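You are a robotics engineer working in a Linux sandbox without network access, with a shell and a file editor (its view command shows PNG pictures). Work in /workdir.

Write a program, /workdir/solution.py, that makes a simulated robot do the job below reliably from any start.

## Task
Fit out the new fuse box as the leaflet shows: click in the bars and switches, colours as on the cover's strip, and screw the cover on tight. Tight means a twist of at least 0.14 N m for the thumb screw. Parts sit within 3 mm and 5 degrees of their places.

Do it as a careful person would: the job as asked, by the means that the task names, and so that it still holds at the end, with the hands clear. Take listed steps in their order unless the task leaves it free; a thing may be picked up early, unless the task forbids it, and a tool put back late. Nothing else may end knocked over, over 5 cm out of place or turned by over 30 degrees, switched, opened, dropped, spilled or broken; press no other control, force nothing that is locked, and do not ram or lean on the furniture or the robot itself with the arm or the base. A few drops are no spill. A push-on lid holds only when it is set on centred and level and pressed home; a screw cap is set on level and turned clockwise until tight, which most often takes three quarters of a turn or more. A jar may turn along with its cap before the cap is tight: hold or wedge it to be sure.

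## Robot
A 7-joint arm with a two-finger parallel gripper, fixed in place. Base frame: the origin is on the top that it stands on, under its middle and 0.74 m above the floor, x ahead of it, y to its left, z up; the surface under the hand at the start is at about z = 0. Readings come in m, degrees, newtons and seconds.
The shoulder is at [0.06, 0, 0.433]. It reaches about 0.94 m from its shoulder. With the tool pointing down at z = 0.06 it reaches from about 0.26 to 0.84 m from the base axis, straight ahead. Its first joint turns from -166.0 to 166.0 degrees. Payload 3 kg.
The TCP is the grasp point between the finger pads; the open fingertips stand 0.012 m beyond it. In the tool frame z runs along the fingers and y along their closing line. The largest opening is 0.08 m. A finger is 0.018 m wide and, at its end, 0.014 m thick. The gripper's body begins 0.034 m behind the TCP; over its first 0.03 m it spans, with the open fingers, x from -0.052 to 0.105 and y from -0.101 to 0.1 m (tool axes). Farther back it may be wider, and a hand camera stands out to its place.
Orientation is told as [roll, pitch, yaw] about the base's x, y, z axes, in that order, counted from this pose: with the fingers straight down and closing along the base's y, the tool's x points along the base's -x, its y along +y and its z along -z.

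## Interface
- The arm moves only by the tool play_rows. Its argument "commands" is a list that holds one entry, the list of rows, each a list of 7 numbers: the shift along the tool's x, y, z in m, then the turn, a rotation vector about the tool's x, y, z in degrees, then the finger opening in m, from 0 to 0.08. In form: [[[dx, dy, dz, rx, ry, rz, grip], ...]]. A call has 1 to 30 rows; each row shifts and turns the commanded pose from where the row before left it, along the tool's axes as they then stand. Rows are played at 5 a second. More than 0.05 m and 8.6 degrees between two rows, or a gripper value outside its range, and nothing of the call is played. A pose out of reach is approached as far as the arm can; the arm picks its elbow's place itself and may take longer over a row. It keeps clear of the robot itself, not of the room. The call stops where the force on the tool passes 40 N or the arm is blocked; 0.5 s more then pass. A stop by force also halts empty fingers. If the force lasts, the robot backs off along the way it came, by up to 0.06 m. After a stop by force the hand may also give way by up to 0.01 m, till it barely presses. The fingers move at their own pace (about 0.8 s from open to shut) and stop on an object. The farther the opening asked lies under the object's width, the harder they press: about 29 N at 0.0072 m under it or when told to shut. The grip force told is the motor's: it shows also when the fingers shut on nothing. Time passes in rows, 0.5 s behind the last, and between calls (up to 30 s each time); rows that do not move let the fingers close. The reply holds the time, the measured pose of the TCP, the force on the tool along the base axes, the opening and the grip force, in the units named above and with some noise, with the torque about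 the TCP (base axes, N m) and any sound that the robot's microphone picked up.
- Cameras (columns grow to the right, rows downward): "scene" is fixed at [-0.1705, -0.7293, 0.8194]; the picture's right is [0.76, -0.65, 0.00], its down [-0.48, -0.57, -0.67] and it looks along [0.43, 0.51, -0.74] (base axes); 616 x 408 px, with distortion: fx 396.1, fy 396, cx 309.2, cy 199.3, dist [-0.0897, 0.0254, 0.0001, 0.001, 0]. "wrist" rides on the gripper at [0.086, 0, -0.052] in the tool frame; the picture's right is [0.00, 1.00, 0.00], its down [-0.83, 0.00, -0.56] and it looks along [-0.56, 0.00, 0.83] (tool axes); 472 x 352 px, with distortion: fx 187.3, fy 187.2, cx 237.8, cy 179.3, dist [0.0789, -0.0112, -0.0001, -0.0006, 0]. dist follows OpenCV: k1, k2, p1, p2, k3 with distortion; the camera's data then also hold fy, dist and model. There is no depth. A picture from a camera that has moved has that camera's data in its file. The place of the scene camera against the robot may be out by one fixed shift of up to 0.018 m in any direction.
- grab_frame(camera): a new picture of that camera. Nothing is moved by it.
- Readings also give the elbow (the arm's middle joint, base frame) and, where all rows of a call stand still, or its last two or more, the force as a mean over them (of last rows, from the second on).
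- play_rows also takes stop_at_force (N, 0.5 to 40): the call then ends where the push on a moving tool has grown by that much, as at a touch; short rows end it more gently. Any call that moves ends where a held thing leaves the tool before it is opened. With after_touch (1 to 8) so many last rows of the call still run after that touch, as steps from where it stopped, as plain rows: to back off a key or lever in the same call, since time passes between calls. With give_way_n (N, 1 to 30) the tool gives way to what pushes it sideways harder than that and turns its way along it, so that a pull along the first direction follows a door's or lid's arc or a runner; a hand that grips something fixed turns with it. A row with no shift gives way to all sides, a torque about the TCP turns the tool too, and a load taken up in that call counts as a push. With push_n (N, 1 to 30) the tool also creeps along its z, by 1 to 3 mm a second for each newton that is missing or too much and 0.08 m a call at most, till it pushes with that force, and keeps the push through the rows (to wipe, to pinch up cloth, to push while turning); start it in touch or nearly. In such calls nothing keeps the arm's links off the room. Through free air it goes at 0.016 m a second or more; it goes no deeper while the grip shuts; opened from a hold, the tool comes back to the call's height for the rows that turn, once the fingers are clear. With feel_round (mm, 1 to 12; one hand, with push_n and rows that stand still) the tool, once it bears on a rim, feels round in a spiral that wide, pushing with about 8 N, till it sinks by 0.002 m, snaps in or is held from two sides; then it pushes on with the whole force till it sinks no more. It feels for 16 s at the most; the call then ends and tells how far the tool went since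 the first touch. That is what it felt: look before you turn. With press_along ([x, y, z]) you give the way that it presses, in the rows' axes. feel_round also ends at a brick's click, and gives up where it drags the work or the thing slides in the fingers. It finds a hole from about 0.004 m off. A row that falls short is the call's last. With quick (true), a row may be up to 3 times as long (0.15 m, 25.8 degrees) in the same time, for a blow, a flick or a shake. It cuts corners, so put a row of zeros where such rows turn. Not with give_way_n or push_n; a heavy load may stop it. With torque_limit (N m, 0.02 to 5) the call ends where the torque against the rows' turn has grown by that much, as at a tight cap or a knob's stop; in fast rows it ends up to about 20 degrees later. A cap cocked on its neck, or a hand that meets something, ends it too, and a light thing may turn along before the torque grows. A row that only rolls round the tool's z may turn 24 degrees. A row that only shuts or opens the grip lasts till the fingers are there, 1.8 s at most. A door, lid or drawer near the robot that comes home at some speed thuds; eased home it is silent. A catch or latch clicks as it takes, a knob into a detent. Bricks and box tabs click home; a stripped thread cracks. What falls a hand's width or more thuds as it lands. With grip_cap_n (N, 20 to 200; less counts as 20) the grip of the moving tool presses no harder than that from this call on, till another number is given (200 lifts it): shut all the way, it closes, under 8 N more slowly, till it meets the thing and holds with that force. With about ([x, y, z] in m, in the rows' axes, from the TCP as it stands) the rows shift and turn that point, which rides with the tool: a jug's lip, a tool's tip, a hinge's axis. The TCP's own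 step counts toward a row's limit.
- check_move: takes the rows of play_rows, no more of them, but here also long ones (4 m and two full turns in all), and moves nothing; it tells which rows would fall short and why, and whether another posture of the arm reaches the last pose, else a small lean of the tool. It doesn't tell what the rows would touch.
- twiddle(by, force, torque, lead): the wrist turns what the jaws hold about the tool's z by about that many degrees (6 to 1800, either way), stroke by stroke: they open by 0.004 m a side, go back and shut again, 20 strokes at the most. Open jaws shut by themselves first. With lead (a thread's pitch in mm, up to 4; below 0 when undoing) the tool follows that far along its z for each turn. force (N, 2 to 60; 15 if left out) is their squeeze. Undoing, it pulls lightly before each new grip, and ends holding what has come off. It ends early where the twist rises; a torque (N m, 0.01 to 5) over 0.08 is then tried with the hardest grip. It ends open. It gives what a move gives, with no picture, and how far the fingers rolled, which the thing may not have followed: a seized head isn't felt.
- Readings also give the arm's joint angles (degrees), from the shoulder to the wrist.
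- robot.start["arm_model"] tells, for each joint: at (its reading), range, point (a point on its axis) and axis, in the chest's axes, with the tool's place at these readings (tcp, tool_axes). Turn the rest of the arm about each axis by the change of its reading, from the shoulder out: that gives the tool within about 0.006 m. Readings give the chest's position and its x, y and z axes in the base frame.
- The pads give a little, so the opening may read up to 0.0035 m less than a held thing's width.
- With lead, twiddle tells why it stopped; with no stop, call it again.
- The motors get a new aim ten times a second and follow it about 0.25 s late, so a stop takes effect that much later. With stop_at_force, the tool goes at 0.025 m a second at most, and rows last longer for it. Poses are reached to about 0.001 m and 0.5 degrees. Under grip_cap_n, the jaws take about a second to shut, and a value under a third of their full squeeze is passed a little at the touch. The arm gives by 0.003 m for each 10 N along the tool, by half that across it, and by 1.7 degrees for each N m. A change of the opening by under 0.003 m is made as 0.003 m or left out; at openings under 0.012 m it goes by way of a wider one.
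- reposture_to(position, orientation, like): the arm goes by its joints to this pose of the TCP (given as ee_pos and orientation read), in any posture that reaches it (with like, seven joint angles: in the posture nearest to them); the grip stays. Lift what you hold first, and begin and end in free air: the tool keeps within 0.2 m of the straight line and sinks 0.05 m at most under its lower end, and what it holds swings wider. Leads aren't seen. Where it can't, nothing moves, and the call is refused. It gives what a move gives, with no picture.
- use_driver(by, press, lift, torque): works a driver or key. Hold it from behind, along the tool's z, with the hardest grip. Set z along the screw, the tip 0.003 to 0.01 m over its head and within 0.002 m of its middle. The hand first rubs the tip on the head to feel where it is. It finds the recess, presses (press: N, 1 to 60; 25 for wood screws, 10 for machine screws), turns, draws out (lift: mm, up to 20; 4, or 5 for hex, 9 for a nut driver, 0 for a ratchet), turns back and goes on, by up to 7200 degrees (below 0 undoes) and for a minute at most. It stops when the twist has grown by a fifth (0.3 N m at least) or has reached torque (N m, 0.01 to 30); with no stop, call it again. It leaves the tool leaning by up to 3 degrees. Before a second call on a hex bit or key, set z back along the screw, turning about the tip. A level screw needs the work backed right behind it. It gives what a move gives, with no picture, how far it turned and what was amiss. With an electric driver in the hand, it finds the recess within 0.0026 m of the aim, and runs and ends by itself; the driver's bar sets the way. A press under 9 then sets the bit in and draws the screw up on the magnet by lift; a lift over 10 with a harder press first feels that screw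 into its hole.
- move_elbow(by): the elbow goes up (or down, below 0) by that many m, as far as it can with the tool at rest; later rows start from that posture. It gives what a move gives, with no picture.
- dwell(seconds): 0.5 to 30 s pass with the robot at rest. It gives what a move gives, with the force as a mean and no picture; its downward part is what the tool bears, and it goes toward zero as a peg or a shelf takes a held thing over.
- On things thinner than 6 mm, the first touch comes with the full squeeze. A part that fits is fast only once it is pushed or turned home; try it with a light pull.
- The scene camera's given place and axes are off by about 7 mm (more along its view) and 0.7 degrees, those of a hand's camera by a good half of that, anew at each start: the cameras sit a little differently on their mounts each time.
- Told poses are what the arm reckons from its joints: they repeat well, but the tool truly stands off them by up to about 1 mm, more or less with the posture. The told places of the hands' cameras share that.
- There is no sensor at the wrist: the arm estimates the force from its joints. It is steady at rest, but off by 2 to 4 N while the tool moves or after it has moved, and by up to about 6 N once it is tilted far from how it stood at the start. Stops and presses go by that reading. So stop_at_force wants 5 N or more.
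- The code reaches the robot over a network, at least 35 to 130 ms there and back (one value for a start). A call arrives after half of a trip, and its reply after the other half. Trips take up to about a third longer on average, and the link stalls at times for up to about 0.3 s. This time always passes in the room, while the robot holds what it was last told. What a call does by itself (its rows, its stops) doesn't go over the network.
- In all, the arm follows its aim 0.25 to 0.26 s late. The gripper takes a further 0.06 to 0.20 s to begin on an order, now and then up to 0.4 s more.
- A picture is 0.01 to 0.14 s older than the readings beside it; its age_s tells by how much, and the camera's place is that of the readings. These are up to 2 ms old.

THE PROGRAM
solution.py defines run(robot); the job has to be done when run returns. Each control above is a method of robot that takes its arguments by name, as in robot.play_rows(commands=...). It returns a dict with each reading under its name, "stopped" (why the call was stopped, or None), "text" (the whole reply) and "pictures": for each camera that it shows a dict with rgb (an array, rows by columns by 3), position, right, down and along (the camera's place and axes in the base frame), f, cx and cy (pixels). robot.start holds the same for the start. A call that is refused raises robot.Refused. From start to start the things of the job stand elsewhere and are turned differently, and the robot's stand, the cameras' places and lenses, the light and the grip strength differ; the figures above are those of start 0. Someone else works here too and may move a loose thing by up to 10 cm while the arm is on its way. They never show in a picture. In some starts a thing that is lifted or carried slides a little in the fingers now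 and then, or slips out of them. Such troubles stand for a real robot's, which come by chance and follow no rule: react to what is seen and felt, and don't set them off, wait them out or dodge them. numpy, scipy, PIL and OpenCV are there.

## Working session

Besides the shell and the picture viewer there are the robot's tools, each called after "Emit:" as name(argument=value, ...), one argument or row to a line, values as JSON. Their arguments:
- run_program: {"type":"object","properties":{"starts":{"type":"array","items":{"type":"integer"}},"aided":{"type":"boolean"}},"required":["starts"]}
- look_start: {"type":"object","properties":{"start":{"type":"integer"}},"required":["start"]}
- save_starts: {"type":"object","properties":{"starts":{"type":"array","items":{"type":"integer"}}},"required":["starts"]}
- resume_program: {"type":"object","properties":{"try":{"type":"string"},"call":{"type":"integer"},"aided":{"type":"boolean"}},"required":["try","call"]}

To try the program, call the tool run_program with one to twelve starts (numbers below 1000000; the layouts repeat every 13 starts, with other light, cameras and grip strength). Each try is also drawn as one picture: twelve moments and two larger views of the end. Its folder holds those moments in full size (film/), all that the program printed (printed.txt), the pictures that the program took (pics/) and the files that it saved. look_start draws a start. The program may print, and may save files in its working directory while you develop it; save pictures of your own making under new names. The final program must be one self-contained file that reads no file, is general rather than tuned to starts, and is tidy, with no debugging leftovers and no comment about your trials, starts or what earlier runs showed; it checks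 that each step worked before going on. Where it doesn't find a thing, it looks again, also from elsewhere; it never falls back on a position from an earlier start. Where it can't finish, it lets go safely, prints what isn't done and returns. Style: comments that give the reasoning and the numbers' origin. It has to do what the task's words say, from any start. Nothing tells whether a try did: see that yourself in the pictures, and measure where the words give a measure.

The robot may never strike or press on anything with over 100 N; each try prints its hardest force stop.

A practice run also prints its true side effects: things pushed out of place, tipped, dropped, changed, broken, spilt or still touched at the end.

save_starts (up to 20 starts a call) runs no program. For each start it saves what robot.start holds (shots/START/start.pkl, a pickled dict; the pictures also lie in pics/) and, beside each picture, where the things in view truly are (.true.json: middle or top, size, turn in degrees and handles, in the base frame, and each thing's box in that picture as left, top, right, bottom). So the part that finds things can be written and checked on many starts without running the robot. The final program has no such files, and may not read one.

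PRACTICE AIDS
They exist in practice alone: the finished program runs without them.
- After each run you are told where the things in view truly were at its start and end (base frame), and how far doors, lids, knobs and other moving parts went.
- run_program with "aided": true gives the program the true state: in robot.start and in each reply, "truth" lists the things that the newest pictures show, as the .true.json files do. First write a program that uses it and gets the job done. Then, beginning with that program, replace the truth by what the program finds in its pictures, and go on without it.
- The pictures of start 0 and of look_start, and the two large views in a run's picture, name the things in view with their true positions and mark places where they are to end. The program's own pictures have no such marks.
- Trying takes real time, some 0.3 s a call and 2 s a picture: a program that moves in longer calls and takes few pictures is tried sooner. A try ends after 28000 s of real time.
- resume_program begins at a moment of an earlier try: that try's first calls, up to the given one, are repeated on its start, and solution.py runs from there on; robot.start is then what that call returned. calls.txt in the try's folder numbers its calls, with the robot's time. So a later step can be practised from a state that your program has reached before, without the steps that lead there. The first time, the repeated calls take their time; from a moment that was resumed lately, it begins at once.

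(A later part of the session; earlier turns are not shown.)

```bash
cd /workdir; python dev/mk.py drop=.35 seed=3; ls runs | tail -20
```

```text
036_start63
037_start67
037_start71
038_start67
038_start71
039_start74
039_start75
039_start76
039_start77
039_start78
039_start79
039_start80
039_start81
039_start82
039_start83
039_start84
039_start85
040_start80
040_start81
040_start83
```

Emit:
run_program(
  starts=[80,83,67],
  aided=true,
)

```text
start 80: the program ran to its end; ended at 3158 s after 1208 calls; force stops 0; side effects: none; picture: runs/041_start80/film.png
truly, at the start (base frame, m): back box middle [0.536, 0.214, 0.038], turned -140.0 degrees; front cover middle [0.738, 0.525, 0.025], turned -114.0 degrees; busbar middle [0.663, 0.105, 0.012], turned -111.0 degrees; earth bar middle [0.776, 0.225, 0.015], turned -130.0 degrees; neutral bar middle [0.868, 0.227, 0.015], turned -134.0 degrees; mains isolator middle [0.362, 0.077, 0.035], turned -137.0 degrees; trip unit middle [0.435, -0.002, 0.035], turned -123.0 degrees; black circuit breaker middle [0.537, -0.122, 0.035], turned -162.0 degrees; blue circuit breaker middle [0.238, 0.093, 0.035], turned -118.0 degrees; blue circuit breaker middle [0.374, -0.249, 0.035], turned -110.0 degrees; black circuit breaker middle [0.277, -0.049, 0.035], turned -132.0 degrees; yellow circuit breaker middle [0.39, -0.099, 0.035], turned -144.0 degrees; blue circuit breaker middle [0.222, -0.124, 0.035], turned -105.0 degrees; orange circuit breaker middle [0.335, -0.135, 0.035], turned -139.0 degrees; green circuit breaker middle [0.323, -0.007, 0.035], turned -122.0 degrees; thumb screw middle [0.625, -0.032, 0.023], turned -140.0 degrees
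truly, at the end (base frame, m): back box middle [0.534, 0.214, 0.038], turned -140.0 degrees; front cover middle [0.535, 0.215, 0.071], turned -140.0 degrees; mains isolator middle [0.466, 0.157, 0.066], turned -140.0 degrees; trip unit middle [0.493, 0.18, 0.066], turned -140.0 degrees; black circuit breaker middle [0.514, 0.197, 0.066], turned -140.0 degrees; blue circuit breaker middle [0.181, 0.075, 0.009], turned 104.0 degrees; blue circuit breaker middle [0.528, 0.209, 0.066], turned -140.0 degrees; black circuit breaker middle [0.555, 0.232, 0.066], turned -140.0 degrees; yellow circuit breaker middle [0.568, 0.244, 0.066], turned -140.0 degrees; blue circuit breaker middle [0.582, 0.255, 0.066], turned -139.0 degrees; orange circuit breaker middle [0.595, 0.267, 0.066], turned -139.0 degrees; green circuit breaker middle [0.61, 0.279, 0.066], turned -139.0 degrees; thumb screw middle [0.433, 0.128, 0.08], turned -130.0 degrees; thumb screw middle [0.635, 0.301, 0.08], turned -127.0 degrees; screw rack middle [0.606, -0.048, 0.011], turned -140.0 degrees
gave up 684 there is no way to move the breaker to a free spot

start 83: the program ran to its end; ended at 2224 s after 956 calls; force stops 1, the hardest at 155 N; side effects: none; picture: runs/041_start83/film.png
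truly, at the start (base frame, m): back box middle [0.258, -0.158, 0.038], turned -103.0 degrees; front cover middle [0.242, 0.252, 0.025], turned -108.0 degrees; busbar middle [0.431, -0.155, 0.012], turned -84.0 degrees; earth bar middle [0.433, 0.02, 0.015], turned -59.0 degrees; neutral bar middle [0.479, 0.135, 0.015], turned -119.0 degrees; mains isolator middle [0.149, -0.389, 0.035], turned -108.0 degrees; trip unit middle [0.253, -0.392, 0.035], turned -90.0 degrees; black circuit breaker middle [0.399, -0.491, 0.035], turned -87.0 degrees; blue circuit breaker middle [0.222, -0.455, 0.035], turned -93.0 degrees; blue circuit breaker middle [0.422, -0.602, 0.035], turned -120.0 degrees; black circuit breaker middle [0.112, -0.501, 0.035], turned -122.0 degrees; yellow circuit breaker middle [0.408, -0.445, 0.035], turned -101.0 degrees; blue circuit breaker middle [0.236, -0.622, 0.035], turned -105.0 degrees; orange circuit breaker middle [0.31, -0.532, 0.035], turned -86.0 degrees; green circuit breaker middle [0.21, -0.508, 0.035], turned -91.0 degrees; thumb screw middle [0.433, -0.275, 0.023], turned -90.0 degrees
truly, at the end (base frame, m): back box middle [0.272, -0.312, 0.038], turned -106.0 degrees; front cover middle [0.242, 0.252, 0.025], turned -108.0 degrees; busbar middle [0.297, -0.365, 0.024], turned -103.0 degrees; earth bar middle [0.439, 0.122, 0.006], turned -85.0 degrees; neutral bar middle [0.313, -0.386, 0.033], turned -106.0 degrees; mains isolator middle [0.059, -0.39, 0.035], turned -103.0 degrees; trip unit middle [0.445, -0.392, 0.035], turned -103.0 degrees; black circuit breaker middle [0.399, -0.521, 0.035], turned -128.0 degrees; blue circuit breaker middle [0.222, -0.575, 0.035], turned -103.0 degrees; blue circuit breaker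 middle [0.422, -0.602, 0.035], turned -120.0 degrees; black circuit breaker middle [0.112, -0.501, 0.035], turned -122.0 degrees; yellow circuit breaker middle [0.408, -0.445, 0.035], turned -101.0 degrees; blue circuit breaker middle [0.236, -0.622, 0.035], turned -105.0 degrees; orange circuit breaker middle [0.31, -0.532, 0.035], turned -86.0 degrees; green circuit breaker middle [0.21, -0.508, 0.035], turned -91.0 degrees; thumb screw middle [0.433, -0.275, 0.023], turned -90.0 degrees
gave up 427 the earth bar is not as it seemed
gave up 939 the box is nowhere to be seen
Not done: the busbar and all after it, because the box is nowhere to be seen.

start 67: the program ran to its end; ended at 4040 s after 1743 calls; force stops 0; side effects: fb screw1 on the floor; fb boiler was dropped, not set down; fb kitchen was dropped, not set down; fb washer was dropped, not set down; fb rcd was dropped, not set down; fb neutral was dropped, not set down; picture: runs/041_start67/film.png
truly, at the start (base frame, m): back box middle [0.536, 0.214, 0.038], turned -140.0 degrees; front cover middle [0.738, 0.525, 0.025], turned -114.0 degrees; busbar middle [0.663, 0.105, 0.012], turned -111.0 degrees; earth bar middle [0.776, 0.225, 0.015], turned -130.0 degrees; neutral bar middle [0.868, 0.227, 0.015], turned -134.0 degrees; mains isolator middle [0.362, 0.077, 0.035], turned -137.0 degrees; trip unit middle [0.435, -0.002, 0.035], turned -123.0 degrees; black circuit breaker middle [0.537, -0.122, 0.035], turned -162.0 degrees; blue circuit breaker middle [0.238, 0.093, 0.035], turned -118.0 degrees; blue circuit breaker middle [0.374, -0.249, 0.035], turned -110.0 degrees; black circuit breaker middle [0.277, -0.049, 0.035], turned -132.0 degrees; yellow circuit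 breaker middle [0.39, -0.099, 0.035], turned -144.0 degrees; blue circuit breaker middle [0.222, -0.124, 0.035], turned -105.0 degrees; orange circuit breaker middle [0.335, -0.135, 0.035], turned -139.0 degrees; green circuit breaker middle [0.323, -0.007, 0.035], turned -122.0 degrees; thumb screw middle [0.625, -0.032, 0.023], turned -140.0 degrees
truly, at the end (base frame, m): back box middle [0.533, 0.213, 0.038], turned -140.0 degrees; front cover middle [0.533, 0.212, 0.071], turned -140.0 degrees; mains isolator middle [0.464, 0.156, 0.066], turned -141.0 degrees; trip unit middle [0.492, 0.179, 0.066], turned -141.0 degrees; black circuit breaker middle [0.554, 0.23, 0.066], turned -141.0 degrees; blue circuit breaker middle [0.54, 0.218, 0.066], turned -141.0 degrees; blue circuit breaker middle [0.526, 0.207, 0.066], turned -141.0 degrees; black circuit breaker middle [0.512, 0.196, 0.066], turned -141.0 degrees; yellow circuit breaker middle [0.567, 0.241, 0.066], turned -141.0 degrees; blue circuit breaker middle [0.581, 0.253, 0.066], turned -141.0 degrees; orange circuit breaker middle [0.595, 0.264, 0.066], turned -141.0 degrees; green circuit breaker middle [0.609, 0.275, 0.066], turned -141.0 degrees; thumb screw middle [0.43, 0.128, 0.08], turned -164.0 degrees; screw rack middle [0.605, -0.048, 0.011], turned -140.0 degrees
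gave up 1469 the thumb screw is nowhere to be seen
gave up 1672 the screw is not between the fingers
```

```bash
cd /workdir; for s in 80 83 67; do echo == $s; grep -nE "DROP|TROUBLE|GAVE UP|TRUTH|STOP.*(force|limit)|pin |found" runs/041_start$s/log.txt | grep -v "touch" | cut -c1-210 | head -90; done
```

```text
== 80
134: 140    DROP wide switch [499.4 105.5 194.2] box frame [ 97.8  59.  194.3]
135: 141    TROUBLE the wide switch has slipped
143: 158    pin 12 [473.4 -85.3  16.6] -> (array([473.2, -85.4,  17.8]), [-1.0, 0.0, -0.0], np.float64(4.4)) cpu 61
144: 158   found wide switch@[488.3 -54.   17.8  87.7  55.1 -87.7]
145: 158  NEAREST TRUTH [(1, 'trip unit', 90)]
161: 168      TROUBLE the fingers do not get round the wide switch
171: 186    pin 12 [473.1 -85.9  16.6] -> (array([473. , -86. ,  17.8]), [-1.0, 0.0, -0.0], np.float64(4.6)) cpu 108
172: 186   found wide switch@[488.4 -54.9  17.8  88.3  54.7 -88.3]
173: 186  NEAREST TRUTH [(0, 'trip unit', 90)]
191: 202      > play_ro {'stop_at_force': 9} [ 440.7 -281.    21.4] F [-1.1, -0.6, -2.4] w 44.1 STOP stopped in row 30: the force on the tool changed by as much as was asked; the commanded pose now lies on the 
206: 217      DROP wide switch [ 484.6 -286.6  196.3] box frame [361.6 349.4 196.7]
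207: 218      TROUBLE the wide switch has slipped
219: 241    pin 12 [554.5  -2.8  15.8] -> (array([554.3,  17.2,  17.8]), [-1.0, -0.0, -0.0], np.float64(4.0)) cpu 195
220: 241   found wide switch@[526.2  37.7  17.8  28.3  86.7 -28.3]
221: 241  NEAREST TRUTH [(1, 'trip unit', 90)]
294: 318    DROP breaker [ 544.6 -126.5  174. ] box frame [212.2 265.2 174.2]
295: 319    TROUBLE the breaker has slipped
303: 336    pin 12 [ 556.6 -144.2   33.8] -> (array([ 556.5, -144.3,   34.7]), [-0.0, -0.0, 1.0], np.float64(4.7)) cpu 246
304: 336   found breaker@[ 556.5 -144.3   -0.     0.     0.  -176. ]
305: 336  NEAREST TRUTH [(1, 'black circuit breaker', 0)]
322: 356   > play_ro {'stop_at_force': 9} [517.8 197.8  96.6] F [0.5, -0.9, -0.3] w 44.5 STOP stopped in row 1: the force on the tool changed by as much as was asked; the commanded pose now lies on the ro  
376: 404      DROP breaker [281.9 115.5 172.6] box frame [257.6 -89.  172.6]
377: 405      TROUBLE the breaker has slipped
389: 428    pin 12 [198.3  77.    6.4] -> (array([198.3,  77. ,   6.5]), [-1.0, 0.0, -0.01], np.float64(3.6)) cpu 324
390: 428   found breaker@[192.  111.2   6.9  61.9  74.4 -61.2]
391: 428  NEAREST TRUTH [(3, 'blue circuit breaker', 90)]
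399: 435      > play_ro {'stop_at_force': 9} [230.4  94.6  28. ] F [-0.5, -0.5, -0.6] w 58.5 STOP stopped in row 28: the force on the tool changed by as much as was asked; the commanded pose now lies on the r  
400: 436      TROUBLE the fingers do not get round the breaker
408: 457    pin 12 [197.7  76.7   6.7] -> (array([199.1,  76.6,   8.8]), [-1.0, 0.0, -0.0], np.float64(3.7)) cpu 376
409: 457   found breaker@[193.1 110.9   8.8  61.9  73.7 -61.9]
410: 457  NEAREST TRUTH [(1, 'blue circuit breaker', 90)]
438: 485       DROP breaker [274.9 117.4 137.8] box frame [262.4 -95.3 137.8]
439: 486       TROUBLE the breaker has slipped
447: 503    pin 1 [449.8 207.9  63.8] -> (array([460.7, 203.4,  41. ]), [-0.0, 1.0, 0.0], 0.0) cpu 425
453: 518    pin 12 [179.9  75.6   6.9] -> (array([179.9,  75.6,   7. ]), [-1.0, 0.0, -0.01], np.float64(3.6)) cpu 479
454: 518   found breaker@[171.4 109.3   7.2  59.   75.6 -58.4]
455: 518  NEAREST TRUTH [(2, 'blue circuit breaker', 90)]
462: 518    TROUBLE there is no way to move the breaker to a free spot
469: 535    pin 12 [179.7  75.4   6.8] -> (array([179.6,  75.4,   6.7]), [-1.0, -0.0, -0.01], np.float64(3.8)) cpu 531
470: 535   found breaker@[171.  109.1   7.1  58.9  76.1 -58.5]
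471: 535  NEAREST TRUTH [(3, 'blue circuit breaker', 90)]
478: 535    TROUBLE there is no way to move the breaker to a free spot
485: 552    pin 12 [179.7  75.5   6.7] -> (array([179.5,  75.6,   6.7]), [-1.0, 0.01, -0.02], np.float64(3.9)) cpu 584
486: 552   found breaker@[171.  109.3   7.3  59.5  76.  -58. ]
487: 552  NEAREST TRUTH [(3, 'blue circuit breaker', 90)]
494: 552    TROUBLE there is no way to move the breaker to a free spot
500: 568    pin 12 [179.7  75.6   6.6] -> (array([179.6,  75.7,   6.6]), [-1.0, 0.0, -0.01], np.float64(3.7)) cpu 636
501: 568   found breaker@[171.1 109.4   6.9  59.1  75.8 -58.4]
502: 568  NEAREST TRUTH [(3, 'blue circuit breaker', 90)]
509: 568    TROUBLE there is no way to move the breaker to a free spot
516: 585    pin 12 [179.9  75.6   6.9] -> (array([179.7,  75.6,   6.7]), [-1.0, -0.0, -0.01], np.float64(3.8)) cpu 687
517: 585   found breaker@[171.1 109.2   7.   58.7  76.1 -58.6]
518: 585  NEAREST TRUTH [(3, 'blue circuit breaker', 90)]
525: 585    TROUBLE there is no way to move the breaker to a free spot
531: 601    pin 12 [179.9  75.5   6.8] -> (array([179.9,  75.5,   6.8]), [-1.0, 0.0, -0.01], np.float64(3.7)) cpu 733
532: 601   found breaker@[171.4 109.1   7.   59.   75.7 -58.4]
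533: 601  NEAREST TRUTH [(3, 'blue circuit breaker', 90)]
540: 601    TROUBLE there is no way to move the breaker to a free spot
547: 618    pin 12 [180.   75.8   6.9] -> (array([179.9,  75.8,   6.9]), [-1.0, -0.0, -0.01], np.float64(3.8)) cpu 781
548: 618   found breaker@[171.4 109.5   7.4  59.2  76.  -58.5]
549: 618  NEAREST TRUTH [(2, 'blue circuit breaker', 90)]
556: 618    TROUBLE there is no way to move the breaker to a free spot
562: 634    pin 12 [179.8  75.7   6.5] -> (array([179.9,  75.7,   6.6]), [-1.0, 0.0, -0.01], np.float64(3.9)) cpu 830
563: 634   found breaker@[171.3 109.4   6.8  59.   75.7 -58.4]
564: 634  NEAREST TRUTH [(3, 'blue circuit breaker', 90)]
571: 634    TROUBLE there is no way to move the breaker to a free spot
578: 651    pin 12 [179.6  75.6   6.8] -> (array([179.3,  75.6,   6.5]), [-1.0, -0.01, -0.01], np.float64(4.2)) cpu 883
579: 651   found breaker@[170.6 109.2   6.9  58.7  76.4 -58.5]
580: 651  NEAREST TRUTH [(3, 'blue circuit breaker', 90)]
587: 651    TROUBLE there is no way to move the breaker to a free spot
593: 667    pin 12 [180.   75.7   7.1] -> (array([180. ,  75.7,   7.1]), [-1.0, 0.0, -0.01], np.float64(3.7)) cpu 930
594: 667   found breaker@[171.5 109.4   7.3  59.1  75.6 -58.5]
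595: 667  NEAREST TRUTH [(2, 'blue circuit breaker', 90)]
602: 667    TROUBLE there is no way to move the breaker to a free spot
609: 684    pin 12 [180.   75.4   7. ] -> (array([180. ,  75.4,   7. ]), [-1.0, 0.0, -0.0], np.float64(3.9)) cpu 978
610: 684   found breaker@[171.4 109.1   7.2  58.9  75.5 -58.4]
611: 684  NEAREST TRUTH [(2, 'blue circuit breaker', 90)]
618: 684    TROUBLE there is no way to move the breaker to a free spot
619: 684  GAVE UP there is no way to move the breaker to a free spot
625: 701  TRUTH [('black circuit breaker', [0.516, 0.196, 0.066], -140.0, 1, [0.031, 0.102]), ('blue circuit breaker', [0.181, 0.075, 0.009], 104.0, 90, [0.0, 0.018]), ('blue circuit breaker', [0.53, 0.208, 0.0
695: 774      > play_ro {'stop_at_force': 9} [ 311.4 -213.3   50.3] F [0.4, 0.1, 0.5] w 17.5 STOP stopped in row 30: the force on the tool changed by as much as was asked; the commanded pose now lies on the r  
703: 786    DROP breaker [ 347.3 -241.4  184.5] box frame [438.2 225.5 184.7]
704: 787    TROUBLE the breaker has slipped
710: 803    pin 12 [ 285.7 -254.     7.9] -> (array([ 285.5, -254.1,    8.8]), [-1.0, -0.0, -0.0], np.float64(4.4)) cpu 1045
711: 803   found breaker@[ 296.  -220.9    8.8   82.1   60.   -82.1]
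712: 803  NEAREST TRUTH [(1, 'blue circuit breaker', 90)]
766: 862    DROP breaker [ 370.3 -150.2  180.2] box frame [360.6 170.6 180.3]
767: 863    TROUBLE the breaker has slipped
774: 880    pin 12 [ 365.1 -104.     7.5] -> (array([ 364.8, -104.4,    8.8]), [1.0, 0.0, -0.0], np.float64(4.0)) cpu 1095
775: 880   found breaker@[ 342.3 -130.9    8.8  -97.7  -45.3  -97.7]
== 83
26:  32      > play_ro {'stop_at_force': 9} [  58.6 -389.    51.4] F [-0.8, -1.0, -2.4] w 35.6 STOP stopped in row 30: the force on the tool changed by as much as was asked; the commanded pose now lies on the r
34:  40      TROUBLE the wide switch is not as it seemed
42:  57    pin 12 [ 326.3 -390.6   34.3] -> (array([ 326.1, -390.7,   34.7]), [0.0, 0.0, 1.0], np.float64(5.3)) cpu 60
43:  57   found wide switch@[ 326.1 -390.7   -0.     0.    -0.   -90.5]
44:  57  NEAREST TRUTH [(0, 'trip unit', 0)]
85: 112     found box@[ 250.8 -298.5   -0.     0.    -0.   -98. ]
86: 112    NEAREST TRUTH [(1, 'back box', 0)]
114: 149     found box@[ 272.1 -302.2    0.     0.    -0.   -97.8]
115: 149    NEAREST TRUTH [(0, 'back box', 0)]
154: 189    DROP earth bar [456.2  20.8 147.2] box frame [-345.5  139.7  147.1]
155: 190    TROUBLE the earth bar has slipped
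162: 207    pin 12 [437.7  25.2   5.8] -> (array([437.6,  25.1,   6. ]), [-0.0, 1.0, 0.0], np.float64(4.9)) cpu 98
163: 207   found earth bar@[426.   16.4   6.   47.7  95.4  95.4]
164: 207  NEAREST TRUTH [(1, 'earth bar', 90)]
180: 223      > play_ro {'stop_at_force': 9} [438.7 115.2  14. ] F [-0.9, -1.2, -0.5] w 29.3 STOP stopped in row 30: the force on the tool changed by as much as was asked; the commanded pose now lies on the r  
200: 240       TROUBLE the earth bar is not as it seemed
204: 246   > play_ro {'stop_at_force': 9} [438.2 147.9  16.7] F [-0.2, -0.9, 1.3] w 29.3 STOP stopped in row 30: the force on the tool changed by as much as was asked; the commanded pose now lies on the r  
221: 257       TROUBLE the earth bar is not as it seemed
225: 263   > play_ro {'stop_at_force': 9} [438.8 148.5  16.2] F [-1.1, -1.0, 1.7] w 29.3 STOP stopped in row 30: the force on the tool changed by as much as was asked; the commanded pose now lies on the r  
242: 274       TROUBLE the earth bar is not as it seemed
246: 280   > play_ro {'stop_at_force': 9} [439.7 148.6  15.8] F [-0.7, -1.0, 1.6] w 29.3 STOP stopped in row 30: the force on the tool changed by as much as was asked; the commanded pose now lies on the r  
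263: 291       TROUBLE the earth bar is not as it seemed
267: 297   > play_ro {'stop_at_force': 9} [439.9 149.6  16.8] F [0.2, -1.4, 1.9] w 29.3 STOP stopped in row 30: the force on the tool changed by as much as was asked; the commanded pose now lies on the r  
284: 308       TROUBLE the earth bar is not as it seemed
288: 314   > play_ro {'stop_at_force': 9} [440.  149.4  16. ] F [-1.6, -0.7, 0.8] w 29.3 STOP stopped in row 30: the force on the tool changed by as much as was asked; the commanded pose now lies on the r  
305: 325       TROUBLE the earth bar is not as it seemed
326: 342       TROUBLE the earth bar is not as it seemed
347: 359       TROUBLE the earth bar is not as it seemed
351: 365   > play_ro {'stop_at_force': 9} [440.7 150.2  15.2] F [-0.3, -1.2, 1.7] w 29.3 STOP stopped in row 30: the force on the tool changed by as much as was asked; the commanded pose now lies on the r  
368: 376       TROUBLE the earth bar is not as it seemed
372: 382   > play_ro {'stop_at_force': 9} [441.5 149.8  16.1] F [0.2, -0.9, 2.2] w 29.3 STOP stopped in row 30: the force on the tool changed by as much as was asked; the commanded pose now lies on the r  
389: 393       TROUBLE the earth bar is not as it seemed
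393: 399   > play_ro {'stop_at_force': 9} [442.2 150.   16.5] F [0.2, -2.6, 2.6] w 29.3 STOP stopped in row 30: the force on the tool changed by as much as was asked; the commanded pose now lies on the r  
410: 410       TROUBLE the earth bar is not as it seemed
414: 416   > play_ro {'stop_at_force': 9} [442.4 150.3  16.4] F [0.3, -1.0, 1.2] w 29.3 STOP stopped in row 30: the force on the tool changed by as much as was asked; the commanded pose now lies on the r  
431: 427       TROUBLE the earth bar is not as it seemed
432: 427  GAVE UP the earth bar is not as it seemed
441: 448  TRUTH []
461: 467      > play_ro {'stop_at_force': 9} [379.7 -44.1  23.9] F [-0.4, -0.7, 1.4] w 1.2 STOP stopped in row 30: the force on the tool changed by as much as was asked; the commanded pose now lies on the r  
472: 483    DROP busbar [ 241.2 -280.1  144.1] box frame [-18.1 -33.3 144.1]
473: 484    TROUBLE the busbar has slipped
480: 500    pin 5 [ 197.3 -263.4   27.1] -> (array([ 190.2, -311.8,   24.7]), [0.01, -0.01, -1.0], np.float64(2.4)) cpu 333
487: 516    pin 1 [148.2  16.3  13.9] -> (array([147.2,  16. ,  11.5]), [-0.0, 0.0, -1.0], 0.0) cpu 349
495: 532    pin 8 [ 201.  -352.8   57.2] -> (array([ 196.8, -356.7,   11.5]), [-0.0, 0.0, -1.0], 0.0) cpu 379
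498: 542    pin 7 [ 207.2 -282.5   50.1] -> (array([ 195.3, -282.6,   23.3]), [-0.05, -0.08, -1.0], np.float64(1.3)) cpu 394
506: 559    pin 5 [ 201.  -236.5   17.4] -> (array([ 193.5, -242.8,   17.9]), [0.04, 1.0, 0.03], np.float64(2.4)) cpu 429
508: 564   found busbar@[ 204.8 -244.4   17.6   62.4  -74.5  -74.4]
509: 564  NEAREST TRUTH [(100, 'back box', 0)]
526: 576      TROUBLE the fingers do not get round the busbar
538: 596    pin 8 [ 193.3 -238.5   19.2] -> (array([ 193.9, -235.8,   18.8]), [-0.01, 1.0, 0.05], np.float64(2.5)) cpu 465
541: 606    pin 3 [ 275.6 -341.6   61.8] -> (array([ 259.7, -285.8,   41.3]), [0.01, -0.36, -0.93], np.float64(2.3)) cpu 477
552: 626    pin 6 [ 201.  -253.5   44.9] -> (array([ 194.5, -275.3,   19.6]), [0.0, -0.2, -0.98], np.float64(2.6)) cpu 524
555: 636    pin 6 [ 193.8 -355.    62.1] -> (array([ 177.7, -352. ,   16.6]), [-0.01, 0.99, 0.11], np.float64(2.5)) cpu 537
557: 641   found busbar@[ 192.3 -274.9   30.9 -113.1  129.6  -13.2]
558: 641  NEAREST TRUTH [(84, 'back box', 0)]
566: 641    TROUBLE there is no way to move the busbar to a free spot
573: 655    pin 9 [ 279.5 -346.9   52.7] -> (array([ 303.5, -355.3,   23.5]), [-0.01, 1.0, -0.01], np.float64(3.7)) cpu 587
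574: 655   found busbar@[ 292.2 -353.1   23.5   74.1   61.6   60.8]
575: 655  NEAREST TRUTH [(1, 'busbar', 90)]
584: 661     > play_ro {'stop_at_force': 7} [ 303.4 -355.6   42.1] F [-1.3, -1.0, 0.4] w 0.0 STOP stopped in row 4: the force on the tool changed by as much as was asked; the commanded pose now lies on the ro  
587: 663    TROUBLE there is no way to move the busbar to a free spot
597: 682    pin 5 [ 188.9 -343.2   52. ] -> (array([ 191.7, -301.4,   21. ]), [0.02, -0.03, -1.0], np.float64(2.8)) cpu 632
604: 696    pin 5 [ 194.8 -292.9   40.8] -> (array([ 194.2, -293.5,   11.5]), [0.0, -0.0, 1.0], 0.0) cpu 644
614: 715    pin 7 [ 201.8 -239.4   47.9] -> (array([ 201. , -239.2,   39.8]), [-0.01, 0.03, -1.0], np.float64(2.6)) cpu 670
617: 725    pin 7 [ 185.6 -338.8   18.7] -> (array([ 190.8, -302.1,   21.9]), [-0.0, 0.07, -1.0], np.float64(3.0)) cpu 680
618: 725   found busbar@[ 191.6 -302.3   33.4  116.6 -133.6   -4.9]
619: 725  NEAREST TRUTH [(83, 'back box', 0)]
630: 730      TROUBLE the busbar is not as it seemed
643: 741      > play_ro {} [ 193.5 -285.7   40.2] F [8.0, -11.8, -32.1] w 12.9 STOP stopped in row 1: the force on the tool passed its limit at 155 N (the readings are from after the stop); the   
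646: 742      TROUBLE the fingers do not get round the busbar
653: 758    pin 9 [ 294.2 -364.5    9.3] -> (array([ 296.7, -364.3,   23.4]), [0.0, 1.0, 0.0], np.float64(2.3)) cpu 739
662: 780    pin 4 [ 175.8 -348.1   18.2] -> (array([ 176.7, -350.3,   11.5]), [0.0, -0.0, -1.0], 0.0) cpu 790
665: 790    pin 4 [ 195.3 -279.2   19.1] -> (array([ 194.8, -281.2,   11.5]), [-0.0, -0.0, -1.0], 0.0) cpu 801
671: 806    pin 11 [ 300.7 -366.     7.2] -> (array([ 290.9, -362.9,   18.6]), [0.01, 0.0, -1.0], np.float64(2.3)) cpu 834
676: 821    pin 5 [ 209.4 -228.7   18.1] -> (array([ 194.8, -283.8,   21.5]), [0.02, -0.12, -0.99], np.float64(0.1)) cpu 858
679: 827   found busbar@[ 291.  -362.8   30.1  111.4 -140.8    0. ]
680: 827  NEAREST TRUTH [(8, 'busbar', 90)]
713: 939   TROUBLE the box is nowhere to be seen
714: 939  GAVE UP the box is nowhere to be seen
718: 954  TRUTH [('busbar', [0.297, -0.365, 0.024], -103.0, 90, [0.018, 0.03])]
== 67
29:  26      DROP neutral bar [730.1 129.9 150.6] box frame [-93.3 190.8 150.4]
30:  27      TROUBLE the neutral bar has slipped
39:  45    pin 12 [786.4 196.1   5.3] -> (array([786. , 196.7,   5.4]), [0.01, 0.97, 0.23], np.float64(4.0)) cpu 26
40:  45   found neutral bar@[ 794.   185.1    2.1   28.1  -93.4 -117.3]
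41:  45  NEAREST TRUTH [(1, 'neutral bar', 90)]
54:  55      TROUBLE the fingers do not get round the neutral bar
64:  73    pin 12 [741.8 149.5   5.9] -> (array([741.8, 149.4,   6. ]), [0.0, 1.0, 0.0], np.float64(4.2)) cpu 53
65:  73   found neutral bar@[752.4 139.4   6.   42.9 -99.9 -99.9]
66:  73  NEAREST TRUTH [(0, 'neutral bar', 90)]
82:  84      DROP neutral bar [550.3 405.2 152.9] box frame [-134.8 -134.9  152.9]
83:  85      TROUBLE the neutral bar has slipped
93: 104    pin 11 [584.7 401.7  16.9] -> (array([584.6, 401.3,  15.9]), [-0.27, 0.95, -0.15], np.float64(3.8)) cpu 86
94: 104   found neutral bar@[576.1 389.8  18.1  20.8 114.3  89.4]
95: 104  NEAREST TRUTH [(1, 'neutral bar', 94)]
149: 160      DROP neutral bar [440.1 435.1 183.6] box frame [ -71.1 -230.5  183.7]
150: 161      TROUBLE the neutral bar has slipped
159: 179    pin 12 [351.  388.9   5.8] -> (array([351. , 388.9,   6. ]), [-0.0, 1.0, -0.0], np.float64(5.0)) cpu 120
160: 179   found neutral bar@[337.7 394.5   6.   78.6  52.1  52.1]
161: 179  NEAREST TRUTH [(0, 'neutral bar', 90)]
197: 217      > play_ro {'stop_at_force': 9} [386.5 393.9  19.5] F [-0.9, 2.4, 0.5] w 11.9 STOP stopped in row 30: the force on the tool changed by as much as was asked; the commanded pose now lies on the r  
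228: 254    TROUBLE the earth bar is not as it seemed
236: 271    pin 11 [793.8 254.5  15.1] -> (array([793.8, 254.6,  14.5]), [-0.0, -0.0, 1.0], np.float64(3.2)) cpu 145
237: 271   found earth bar@[793.8 254.6   0.   -0.   -0.   52.2]
238: 271  NEAREST TRUTH [(1, 'earth bar', 0)]
266: 300    DROP earth bar [734.5 195.2 137.1] box frame [-142.2  143.4  137. ]
267: 301    TROUBLE the earth bar has slipped
275: 318    pin 12 [734.3 194.4  15.4] -> (array([734.3, 194.5,  14.5]), [0.0, -0.0, 1.0], np.float64(2.5)) cpu 167
281: 333    pin 12 [734.7 194.    8.8] -> (array([735. , 193.9,  18.1]), [0.03, -0.02, 1.0], np.float64(3.4)) cpu 191
282: 333   found earth bar@[735.3 194.2   3.6   0.2  -1.9  69.4]
283: 333  NEAREST TRUTH [(3, 'earth bar', 0)]
367: 424    DROP wide switch [499.2 142.6 193.7] box frame [ 72.3  30.7 193.6]
368: 425    TROUBLE the wide switch has slipped
389: 463    pin 7 [706.1 -25.2  46.1] -> (array([737.4, -16.8,  37.5]), [0.61, -0.0, 0.79], np.float64(4.6)) cpu 351
390: 463   found wide switch@[721.7  -2.5  10.   44.9 -17.5 131.7]
391: 463  NEAREST TRUTH [(1, 'trip unit', 38)]
411: 481      TROUBLE something is in the way of the wide switch
422: 493    TROUBLE the wide switch is not as it seemed
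430: 510    pin 2 [746.9  28.7  16.6] -> (array([746.9,  28.5,  17.8]), [1.0, 0.0, -0.0], np.float64(4.2)) cpu 398
431: 510   found wide switch@[716.5  45.3  17.8 111.  -28.7 111. ]
432: 510  NEAREST TRUTH [(1, 'trip unit', 90)]
441: 517     > play_ro {'stop_at_force': 7} [747.4  28.7  47.8] F [0.1, 0.1, -0.2] w 0.0 STOP stopped in row 5: the force on the tool changed by as much as was asked; the commanded pose now lies on the ro  
444: 519    TROUBLE there is no way to move the wide switch to a free spot
454: 537    pin 12 [671.4  93.   16.8] -> (array([671.3,  92.8,  17.8]), [1.0, 0.0, -0.0], np.float64(4.8)) cpu 463
455: 537   found wide switch@[640.9 109.6  17.8 111.1 -28.5 111.1]
456: 537  NEAREST TRUTH [(1, 'trip unit', 90)]
531: 616    DROP breaker [ 538.8 -121.2  173.9] box frame [212.1 258.6 173.9]
532: 617    TROUBLE the breaker has slipped
541: 635    pin 12 [ 540.2 -141.3   34.3] -> (array([ 540.2, -141.4,   34.7]), [-0.0, -0.0, 1.0], np.float64(4.9)) cpu 520
542: 635   found breaker@[ 540.2 -141.4   -0.     0.     0.  -153.4]
543: 635  NEAREST TRUTH [(0, 'black circuit breaker', 0)]
552: 645    DROP breaker [ 542.  -140.3  173.9] box frame [222.  274.7 174. ]
553: 646    TROUBLE the breaker has slipped
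560: 663    pin 12 [ 589.4 -142.6    7.8] -> (array([ 589.4, -142.7,    8.8]), [1.0, 0.0, -0.0], np.float64(4.4)) cpu 556
561: 663   found breaker@[ 557.1 -155.4    8.8 -115.6  -21.9 -115.6]
562: 663  NEAREST TRUTH [(1, 'black circuit breaker', 90)]
573: 677    DROP breaker [517.3 200.3 173.3] box frame [ 21.1  -1.5 173.2]
574: 678    TROUBLE the breaker has slipped
582: 695    pin 5 [510.5 263.9  61.8] -> (array([532. , 275.1,   8.9]), [1.0, 0.0, 0.0], 0.0) cpu 597
588: 710    pin 5 [516.  197.6  64.6] -> (array([515.5, 197.2,  64.8]), [0.0, -0.0, 1.0], np.float64(2.7)) cpu 649
590: 715   found breaker@[ 515.3  197.2   30.1   -0.5    0.2 -139.8]
591: 715  NEAREST TRUTH [(1, 'black circuit breaker', 0)]
626: 749    DROP breaker [ 375.  -246.6  174.5] box frame [418.2 248.5 174.8]
627: 750    TROUBLE the breaker has slipped
634: 767    pin 12 [ 393.7 -258.8   33.9] -> (array([ 393.5, -258.9,   34.7]), [-0.0, 0.0, 1.0], np.float64(4.9)) cpu 705
635: 767   found breaker@[ 393.5 -258.9   -0.     0.     0.  -110.3]
636: 767  NEAREST TRUTH [(1, 'blue circuit breaker', 0)]
691: 827    DROP breaker [501.8 239.4 194.3] box frame [  7.5 -42.  194.1]
692: 828    TROUBLE the breaker has slipped
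702: 847    pin 12 [458.9 394.5   8. ] -> (array([459. , 394.3,   8.8]), [-1.0, -0.0, -0.0], np.float64(4.5)) cpu 779
703: 847   found breaker@[444.4 425.9   8.8  50.7  79.3 -50.7]
704: 847  NEAREST TRUTH [(1, 'blue circuit breaker', 90)]
749: 898    DROP breaker [462.4 397.1 173.7] box frame [ -64.  -188.4  173.1]
750: 899    TROUBLE the breaker has slipped
758: 916    pin 12 [461.4 396.1  34. ] -> (array([461.4, 395.9,  34.7]), [0.0, -0.0, 1.0], np.float64(4.9)) cpu 840
759: 916   found breaker@[ 461.4  395.9   -0.    -0.     0.  -140. ]
760: 916  NEAREST TRUTH [(1, 'blue circuit breaker', 0)]
804: 961      > play_ro {'stop_at_force': 9} [ 515.5 -163.1   17.1] F [0.2, 0.9, 1.4] w 44.7 STOP stopped in row 30: the force on the tool changed by as much as was asked; the commanded pose now lies on the r  
925:1095    DROP breaker [ 370.5 -150.1  180.9] box frame [358.7 171.8 180.7]
926:1096    TROUBLE the breaker has slipped
933:1113    pin 12 [379.2 -99.5   7.8] -> (array([379.1, -99.6,   8.8]), [1.0, 0.0, -0.0], np.float64(4.8)) cpu 922
934:1113   found breaker@[ 351.2 -120.3    8.8 -106.3  -35.1 -106.3]
935:1113  NEAREST TRUTH [(1, 'orange circuit breaker', 90)]
953:1131      > play_ro {'stop_at_force': 9} [ 380.5 -106.4   65.6] F [1.9, 0.3, 1.9] w 44.5 STOP stopped in row 30: the force on the tool changed by as much as was asked; the commanded pose now lies on the r  
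965:1146    DROP breaker [515.8 -59.5 193.3] box frame [189.2 196.  193.4]
966:1147    TROUBLE the breaker has slipped
974:1164    pin 12 [506.1 -75.5  34.3] -> (array([506.1, -75.5,  34.7]), [0.0, -0.0, 1.0], np.float64(5.1)) cpu 969
975:1164   found breaker@[506.1 -75.5  -0.   -0.   -0.  -29.1]
976:1164  NEAREST TRUTH [(1, 'orange circuit breaker', 0)]
1049:1238       found cover@[ 554.3  606.1   -0.     0.     0.  -113.4]
1050:1238      NEAREST TRUTH [(1, 'front cover', 0)]
```

```bash
cd /workdir; sed -n 160,226p runs/041_start83/log.txt | cut -c1-220; echo ...; sed -n 618,650p runs/041_start83/log.txt | cut -c1-260
```

```text
 204    untwist [-26.2, 11.1, 22.6, 161.0, -26.0, 9.5, -132.3] -> [2.9, 9.5, 0.2, 161.9, 0.0, 8.7, -150.8]
 207    photo
 207    pin 12 [437.7  25.2   5.8] -> (array([437.6,  25.1,   6. ]), [-0.0, 1.0, 0.0], np.float64(4.9)) cpu 98
 207   found earth bar@[426.   16.4   6.   47.7  95.4  95.4]
 207  NEAREST TRUTH [(1, 'earth bar', 90)]
 207  fit_bar earth bar
 207   complete [earth bar]
 207   grasp earth bar@[426.   16.4   6.   47.7  95.4  95.4]   
 207    NO REACH
 207   make_way earth bar@[426.   16.4   6.   47.7  95.4  95.4] [ 338.9 -251.4   17.5    0.     0.   -97.7]
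 207    set_aside earth bar@[426.   16.4   6.   47.7  95.4  95.4] [ 338.9 -251.4   17.5    0.     0.   -97.7] []
 207     grasp earth bar@[426.   16.4   6.   47.7  95.4  95.4] [[[ 0.   8.  14.5 90.   0.   0. ],29,43],[[-1.  12.  14.5 89.9  3.9  3.9],29,43],[[ 1.  12.  14.5 89.9 -3.9 -3.9],29,43]] 
 210      untwist [49.9, 13.5, -36.2, 159.6, 40.4, 12.0, 27.9] -> [7.9, 9.6, -3.2, 162.1, 3.5, 8.2, 54.6]
 213      photo
 215      > play_ro {'stop_at_force': 9} [438.1  25.4  14.2] F [-0.4, -0.9, 0.0] w 43.3   
 216      shut 29.3
 216      grip [  0.3   7.9  14.7   0.  127.3 127.1] w 29.3 q [3.5, 41.9, 1.6, 147.6, 6.2, -9.7, 52.3]
 216     put_down earth bar@[423.1 115.3   6.   69.7  68.7  68.7]
 221      photo
 221      hold True [0.89, 0.9, 0.53, 0.89, 0.88, 0.85] [  0.2   8.   14.7   0.1 127.3 127.1]
 223      > play_ro {'stop_at_force': 9} [438.7 115.2  14. ] F [-0.9, -1.2, -0.5] w 29.3 STOP stopped in row 30: the force on the tool changed by as much as was asked; the commanded pose now lies on the r  
 226  fit_bar earth bar
 226   complete [earth bar]
 226   grasp earth bar@[423.1 115.3   6.   69.7  68.7  68.7]   
 226    NO REACH
 226   make_way earth bar@[423.1 115.3   6.   69.7  68.7  68.7] [ 338.9 -251.4   17.5    0.     0.   -97.7]
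 226    set_aside earth bar@[423.1 115.3   6.   69.7  68.7  68.7] [ 338.9 -251.4   17.5    0.     0.   -97.7] []
 226     grasp earth bar@[423.1 115.3   6.   69.7  68.7  68.7] [[[ 32.   11.   14.5 -45.5 -97.5  97.5],29,43]] 
 228      untwist [32.1, 11.5, -10.8, 161.5, 16.8, 7.0, 95.6] -> [20.1, 11.1, -2.3, 161.8, 2.8, 6.7, 105.8]
 230      untwist [35.0, 23.4, 1.8, 139.6, -44.5, 62.0, -14.9] -> [64.4, 25.6, -25.9, 141.0, -32.7, 55.0, -23.2]
 231      untwist [64.4, 25.6, -25.9, 141.0, -32.7, 55.0, -23.2] -> [64.3, 25.6, -25.8, 141.0, -32.7, 55.0, -23.1]
 234      photo
 236      > play_ro {'stop_at_force': 9} [438.4 148.   16.6] F [-0.9, 0.0, 1.5] w 43.2   
 237      shut 29.3
 237      grip [ 32.3  10.4  15.1 -83.8  39.3 -39. ] w 29.3 q [58.0, 51.8, -20.5, 123.0, -28.4, 46.2, -22.9]
 237     put_down earth bar@[ 154.2  469.6   40.  -115.1  -22.7 -115.1]
 237    make_way earth bar@[423.6 115.2   6.   69.5  68.9  68.9] [ 338.9 -251.4   17.5    0.     0.   -97.7] [] False
 237     set_aside earth bar@[423.6 115.2   6.   69.5  68.9  68.9] [ 338.9 -251.4   17.5    0.     0.   -97.7] []
 237      grasp earth bar@[423.6 115.2   6.   69.5  68.9  68.9] [[[ 32.   11.   14.5 -45.5 -97.5  97.5],29,43]] 
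 240       photo
 240       TROUBLE the earth bar is not as it seemed
 241  put_down earth bar@[423.2 115.1   6.   69.6  68.8  68.8]
 244   photo
 244   hold True [0.89, 0.88, 0.88, 0.88, 0.87, 0.89] [ 32.2  10.6  15.1 -83.7  39.4 -38.8]
 246   > play_ro {'stop_at_force': 9} [438.2 147.9  16.7] F [-0.2, -0.9, 1.3] w 29.3 STOP stopped in row 30: the force on the tool changed by as much as was asked; the commanded pose now lies on the r  
 248  fit_bar earth bar
 248   complete [earth bar]
 248   grasp earth bar@[423.2 115.1   6.   69.6  68.8  68.8]   
 248    NO REACH
 248   make_way earth bar@[423.2 115.1   6.   69.6  68.8  68.8] [ 338.9 -251.4   17.5    0.     0.   -97.7]
 248    set_aside earth bar@[423.2 115.1   6.   69.6  68.8  68.8] [ 338.9 -251.4   17.5    0.     0.   -97.7] []
 248     grasp earth bar@[423.2 115.1   6.   69.6  68.8  68.8] [[[ 32.   11.   14.5 -45.5 -97.5  97.5],29,43]] 
 251      photo
 253      > play_ro {'stop_at_force': 9} [438.  147.9  16.2] F [-0.6, -1.1, 1.5] w 43.3   
 254      shut 29.4
 254      grip [ 32.5  10.3  14.3 -83.5  38.8 -38.9] w 29.4 q [56.6, 51.4, -19.5, 122.8, -28.6, 46.8, -22.5]
 254     put_down earth bar@[ 154.3  469.4   40.  -115.1  -22.7 -115.1]
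 254    make_way earth bar@[423.  115.5   6.   69.7  68.6  68.6] [ 338.9 -251.4   17.5    0.     0.   -97.7] [] False
 254     set_aside earth bar@[423.  115.5   6.   69.7  68.6  68.6] [ 338.9 -251.4   17.5    0.     0.   -97.7] []
 254      grasp earth bar@[423.  115.5   6.   69.7  68.6  68.6] [[[ 32.   11.   14.5 -45.5 -97.5  97.5],29,43]] 
 257       photo
 257       TROUBLE the earth bar is not as it seemed
 258  put_down earth bar@[423.4 115.1   6.   69.7  68.6  68.6]
 261   photo
 261   hold True [0.86, 0.86, 0.85, 0.9, 0.86, 0.88] [ 32.1  10.8  14.8 -83.7  38.5 -39.2]
 263   > play_ro {'stop_at_force': 9} [438.8 148.5  16.2] F [-1.1, -1.0, 1.7] w 29.3 STOP stopped in row 30: the force on the tool changed by as much as was asked; the commanded pose now lies on the r  
 265  fit_bar earth bar
...
 725   found busbar@[ 191.6 -302.3   33.4  116.6 -133.6   -4.9]
 725  NEAREST TRUTH [(83, 'back box', 0)]
 725  fit_bar busbar
 725   complete [busbar]
 725   grasp busbar@[ 191.6 -302.3   33.4  116.6 -133.6   -4.9]   
 725    NO REACH
 725   make_way busbar@[ 191.6 -302.3   33.4  116.6 -133.6   -4.9] [ 240.5 -278.7   17.5    0.    -0.   -97.8]
 725    set_aside busbar@[ 191.6 -302.3   33.4  116.6 -133.6   -4.9] [ 240.5 -278.7   17.5    0.    -0.   -97.8] []
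 725     grasp busbar@[ 191.6 -302.3   33.4  116.6 -133.6   -4.9] [[[36.   0.8 -1.   0.  10.   0. ],12,34],[[ 36.    0.8  -1.   15.7   0.  179.3],12,34],[[72.   0.8 -1.   0.  10.   0. ],12,34]] 
 730      photo
 730      refresh busbar True [(0.65, 49), (0.87, 38)] moved [-17.1   0.2   0.   -0.   -0.    0. ]
 730      refresh box True [(0.88, 565)] moved [ 0.5  0.1  0.   0.   0.  -0. ]
 730      TROUBLE the busbar is not as it seemed
 731  fit_bar busbar
 731   complete [busbar]
 731   grasp busbar@[ 193.8 -285.4   33.5  116.6 -133.7   -4.9]   
 731    NO REACH
 731   make_way busbar@[ 193.8 -285.4   33.5  116.6 -133.7   -4.9] [ 240.6 -279.1   17.5    0.1   -0.   -97.8]
 731    set_aside busbar@[ 193.8 -285.4   33.5  116.6 -133.7   -4.9] [ 240.6 -279.1   17.5    0.1   -0.   -97.8] []
 731     grasp busbar@[ 193.8 -285.4   33.5  116.6 -133.7   -4.9] [[[ -0.    0.8  -1.    0.  -10.    0. ],12,34],[[ -0.    0.8  -1.  -15.7  -0.  179.3],12,34],[[36.   0.8 -1.   0.  10.   0. ],12,34]] 
 733      untwist [-67.0, 17.5, -9.7, 153.8, -41.0, -2.3, -153.4] -> [-59.3, 17.3, -10.6, 156.5, -8.6, -4.1, -179.2]
 735      untwist [-61.9, 17.1, -3.1, 145.7, 20.2, 26.0, -129.5] -> [-74.8, 17.2, 8.3, 146.2, 12.2, 24.8, -124.0]
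 738      photo
 738      refresh box True [(0.92, 453)] moved [-0.4  0.2  0.   0.   0.   0. ]
 740      > play_ro {'stop_at_force': 9} [ 193.6 -286.8   33.6] F [-0.8, -1.2, 0.0] w 34.1   
 741      > play_ro {} [ 193.5 -285.7   40.2] F [8.0, -11.8, -32.1] w 12.9 STOP stopped in row 1: the force on the tool passed its limit at 155 N (the readings are from after the stop); the   
 741      shut 12.9
 742      SHORT [ 193.5 -285.7   40.2  -70.4  158.7   11.8] [ 191.5 -283.4   35.   -69.5  158.2   12.5] [-78.5, 35.5, 12.4, 155.4, 19.9, -1.9, -135.1] clock: 1768.5 ee_pos: [0.1915, -0.2834, 0.035] orientation: [4.9, -9.5, 47.0] ft_force: [-0.9, -0.2, -1.4] me
 742      TROUBLE the fingers do not get round the busbar
 743  find_again busbar@[ 193.8 -286.1   33.5  116.4 -133.8   -4.9]
 748   photo
 748   pick_out busbar@[ 193.8 -286.1   33.5  116.4 -133.8   -4.9]  [ 193. -286.    0.] 3
 748    refresh box False [(0.22, 435), (0.2, 443), (0.27, 425), (0.19, 437), (0.26, 401)] moved [0. 0. 0. 0. 0. 0.]
```

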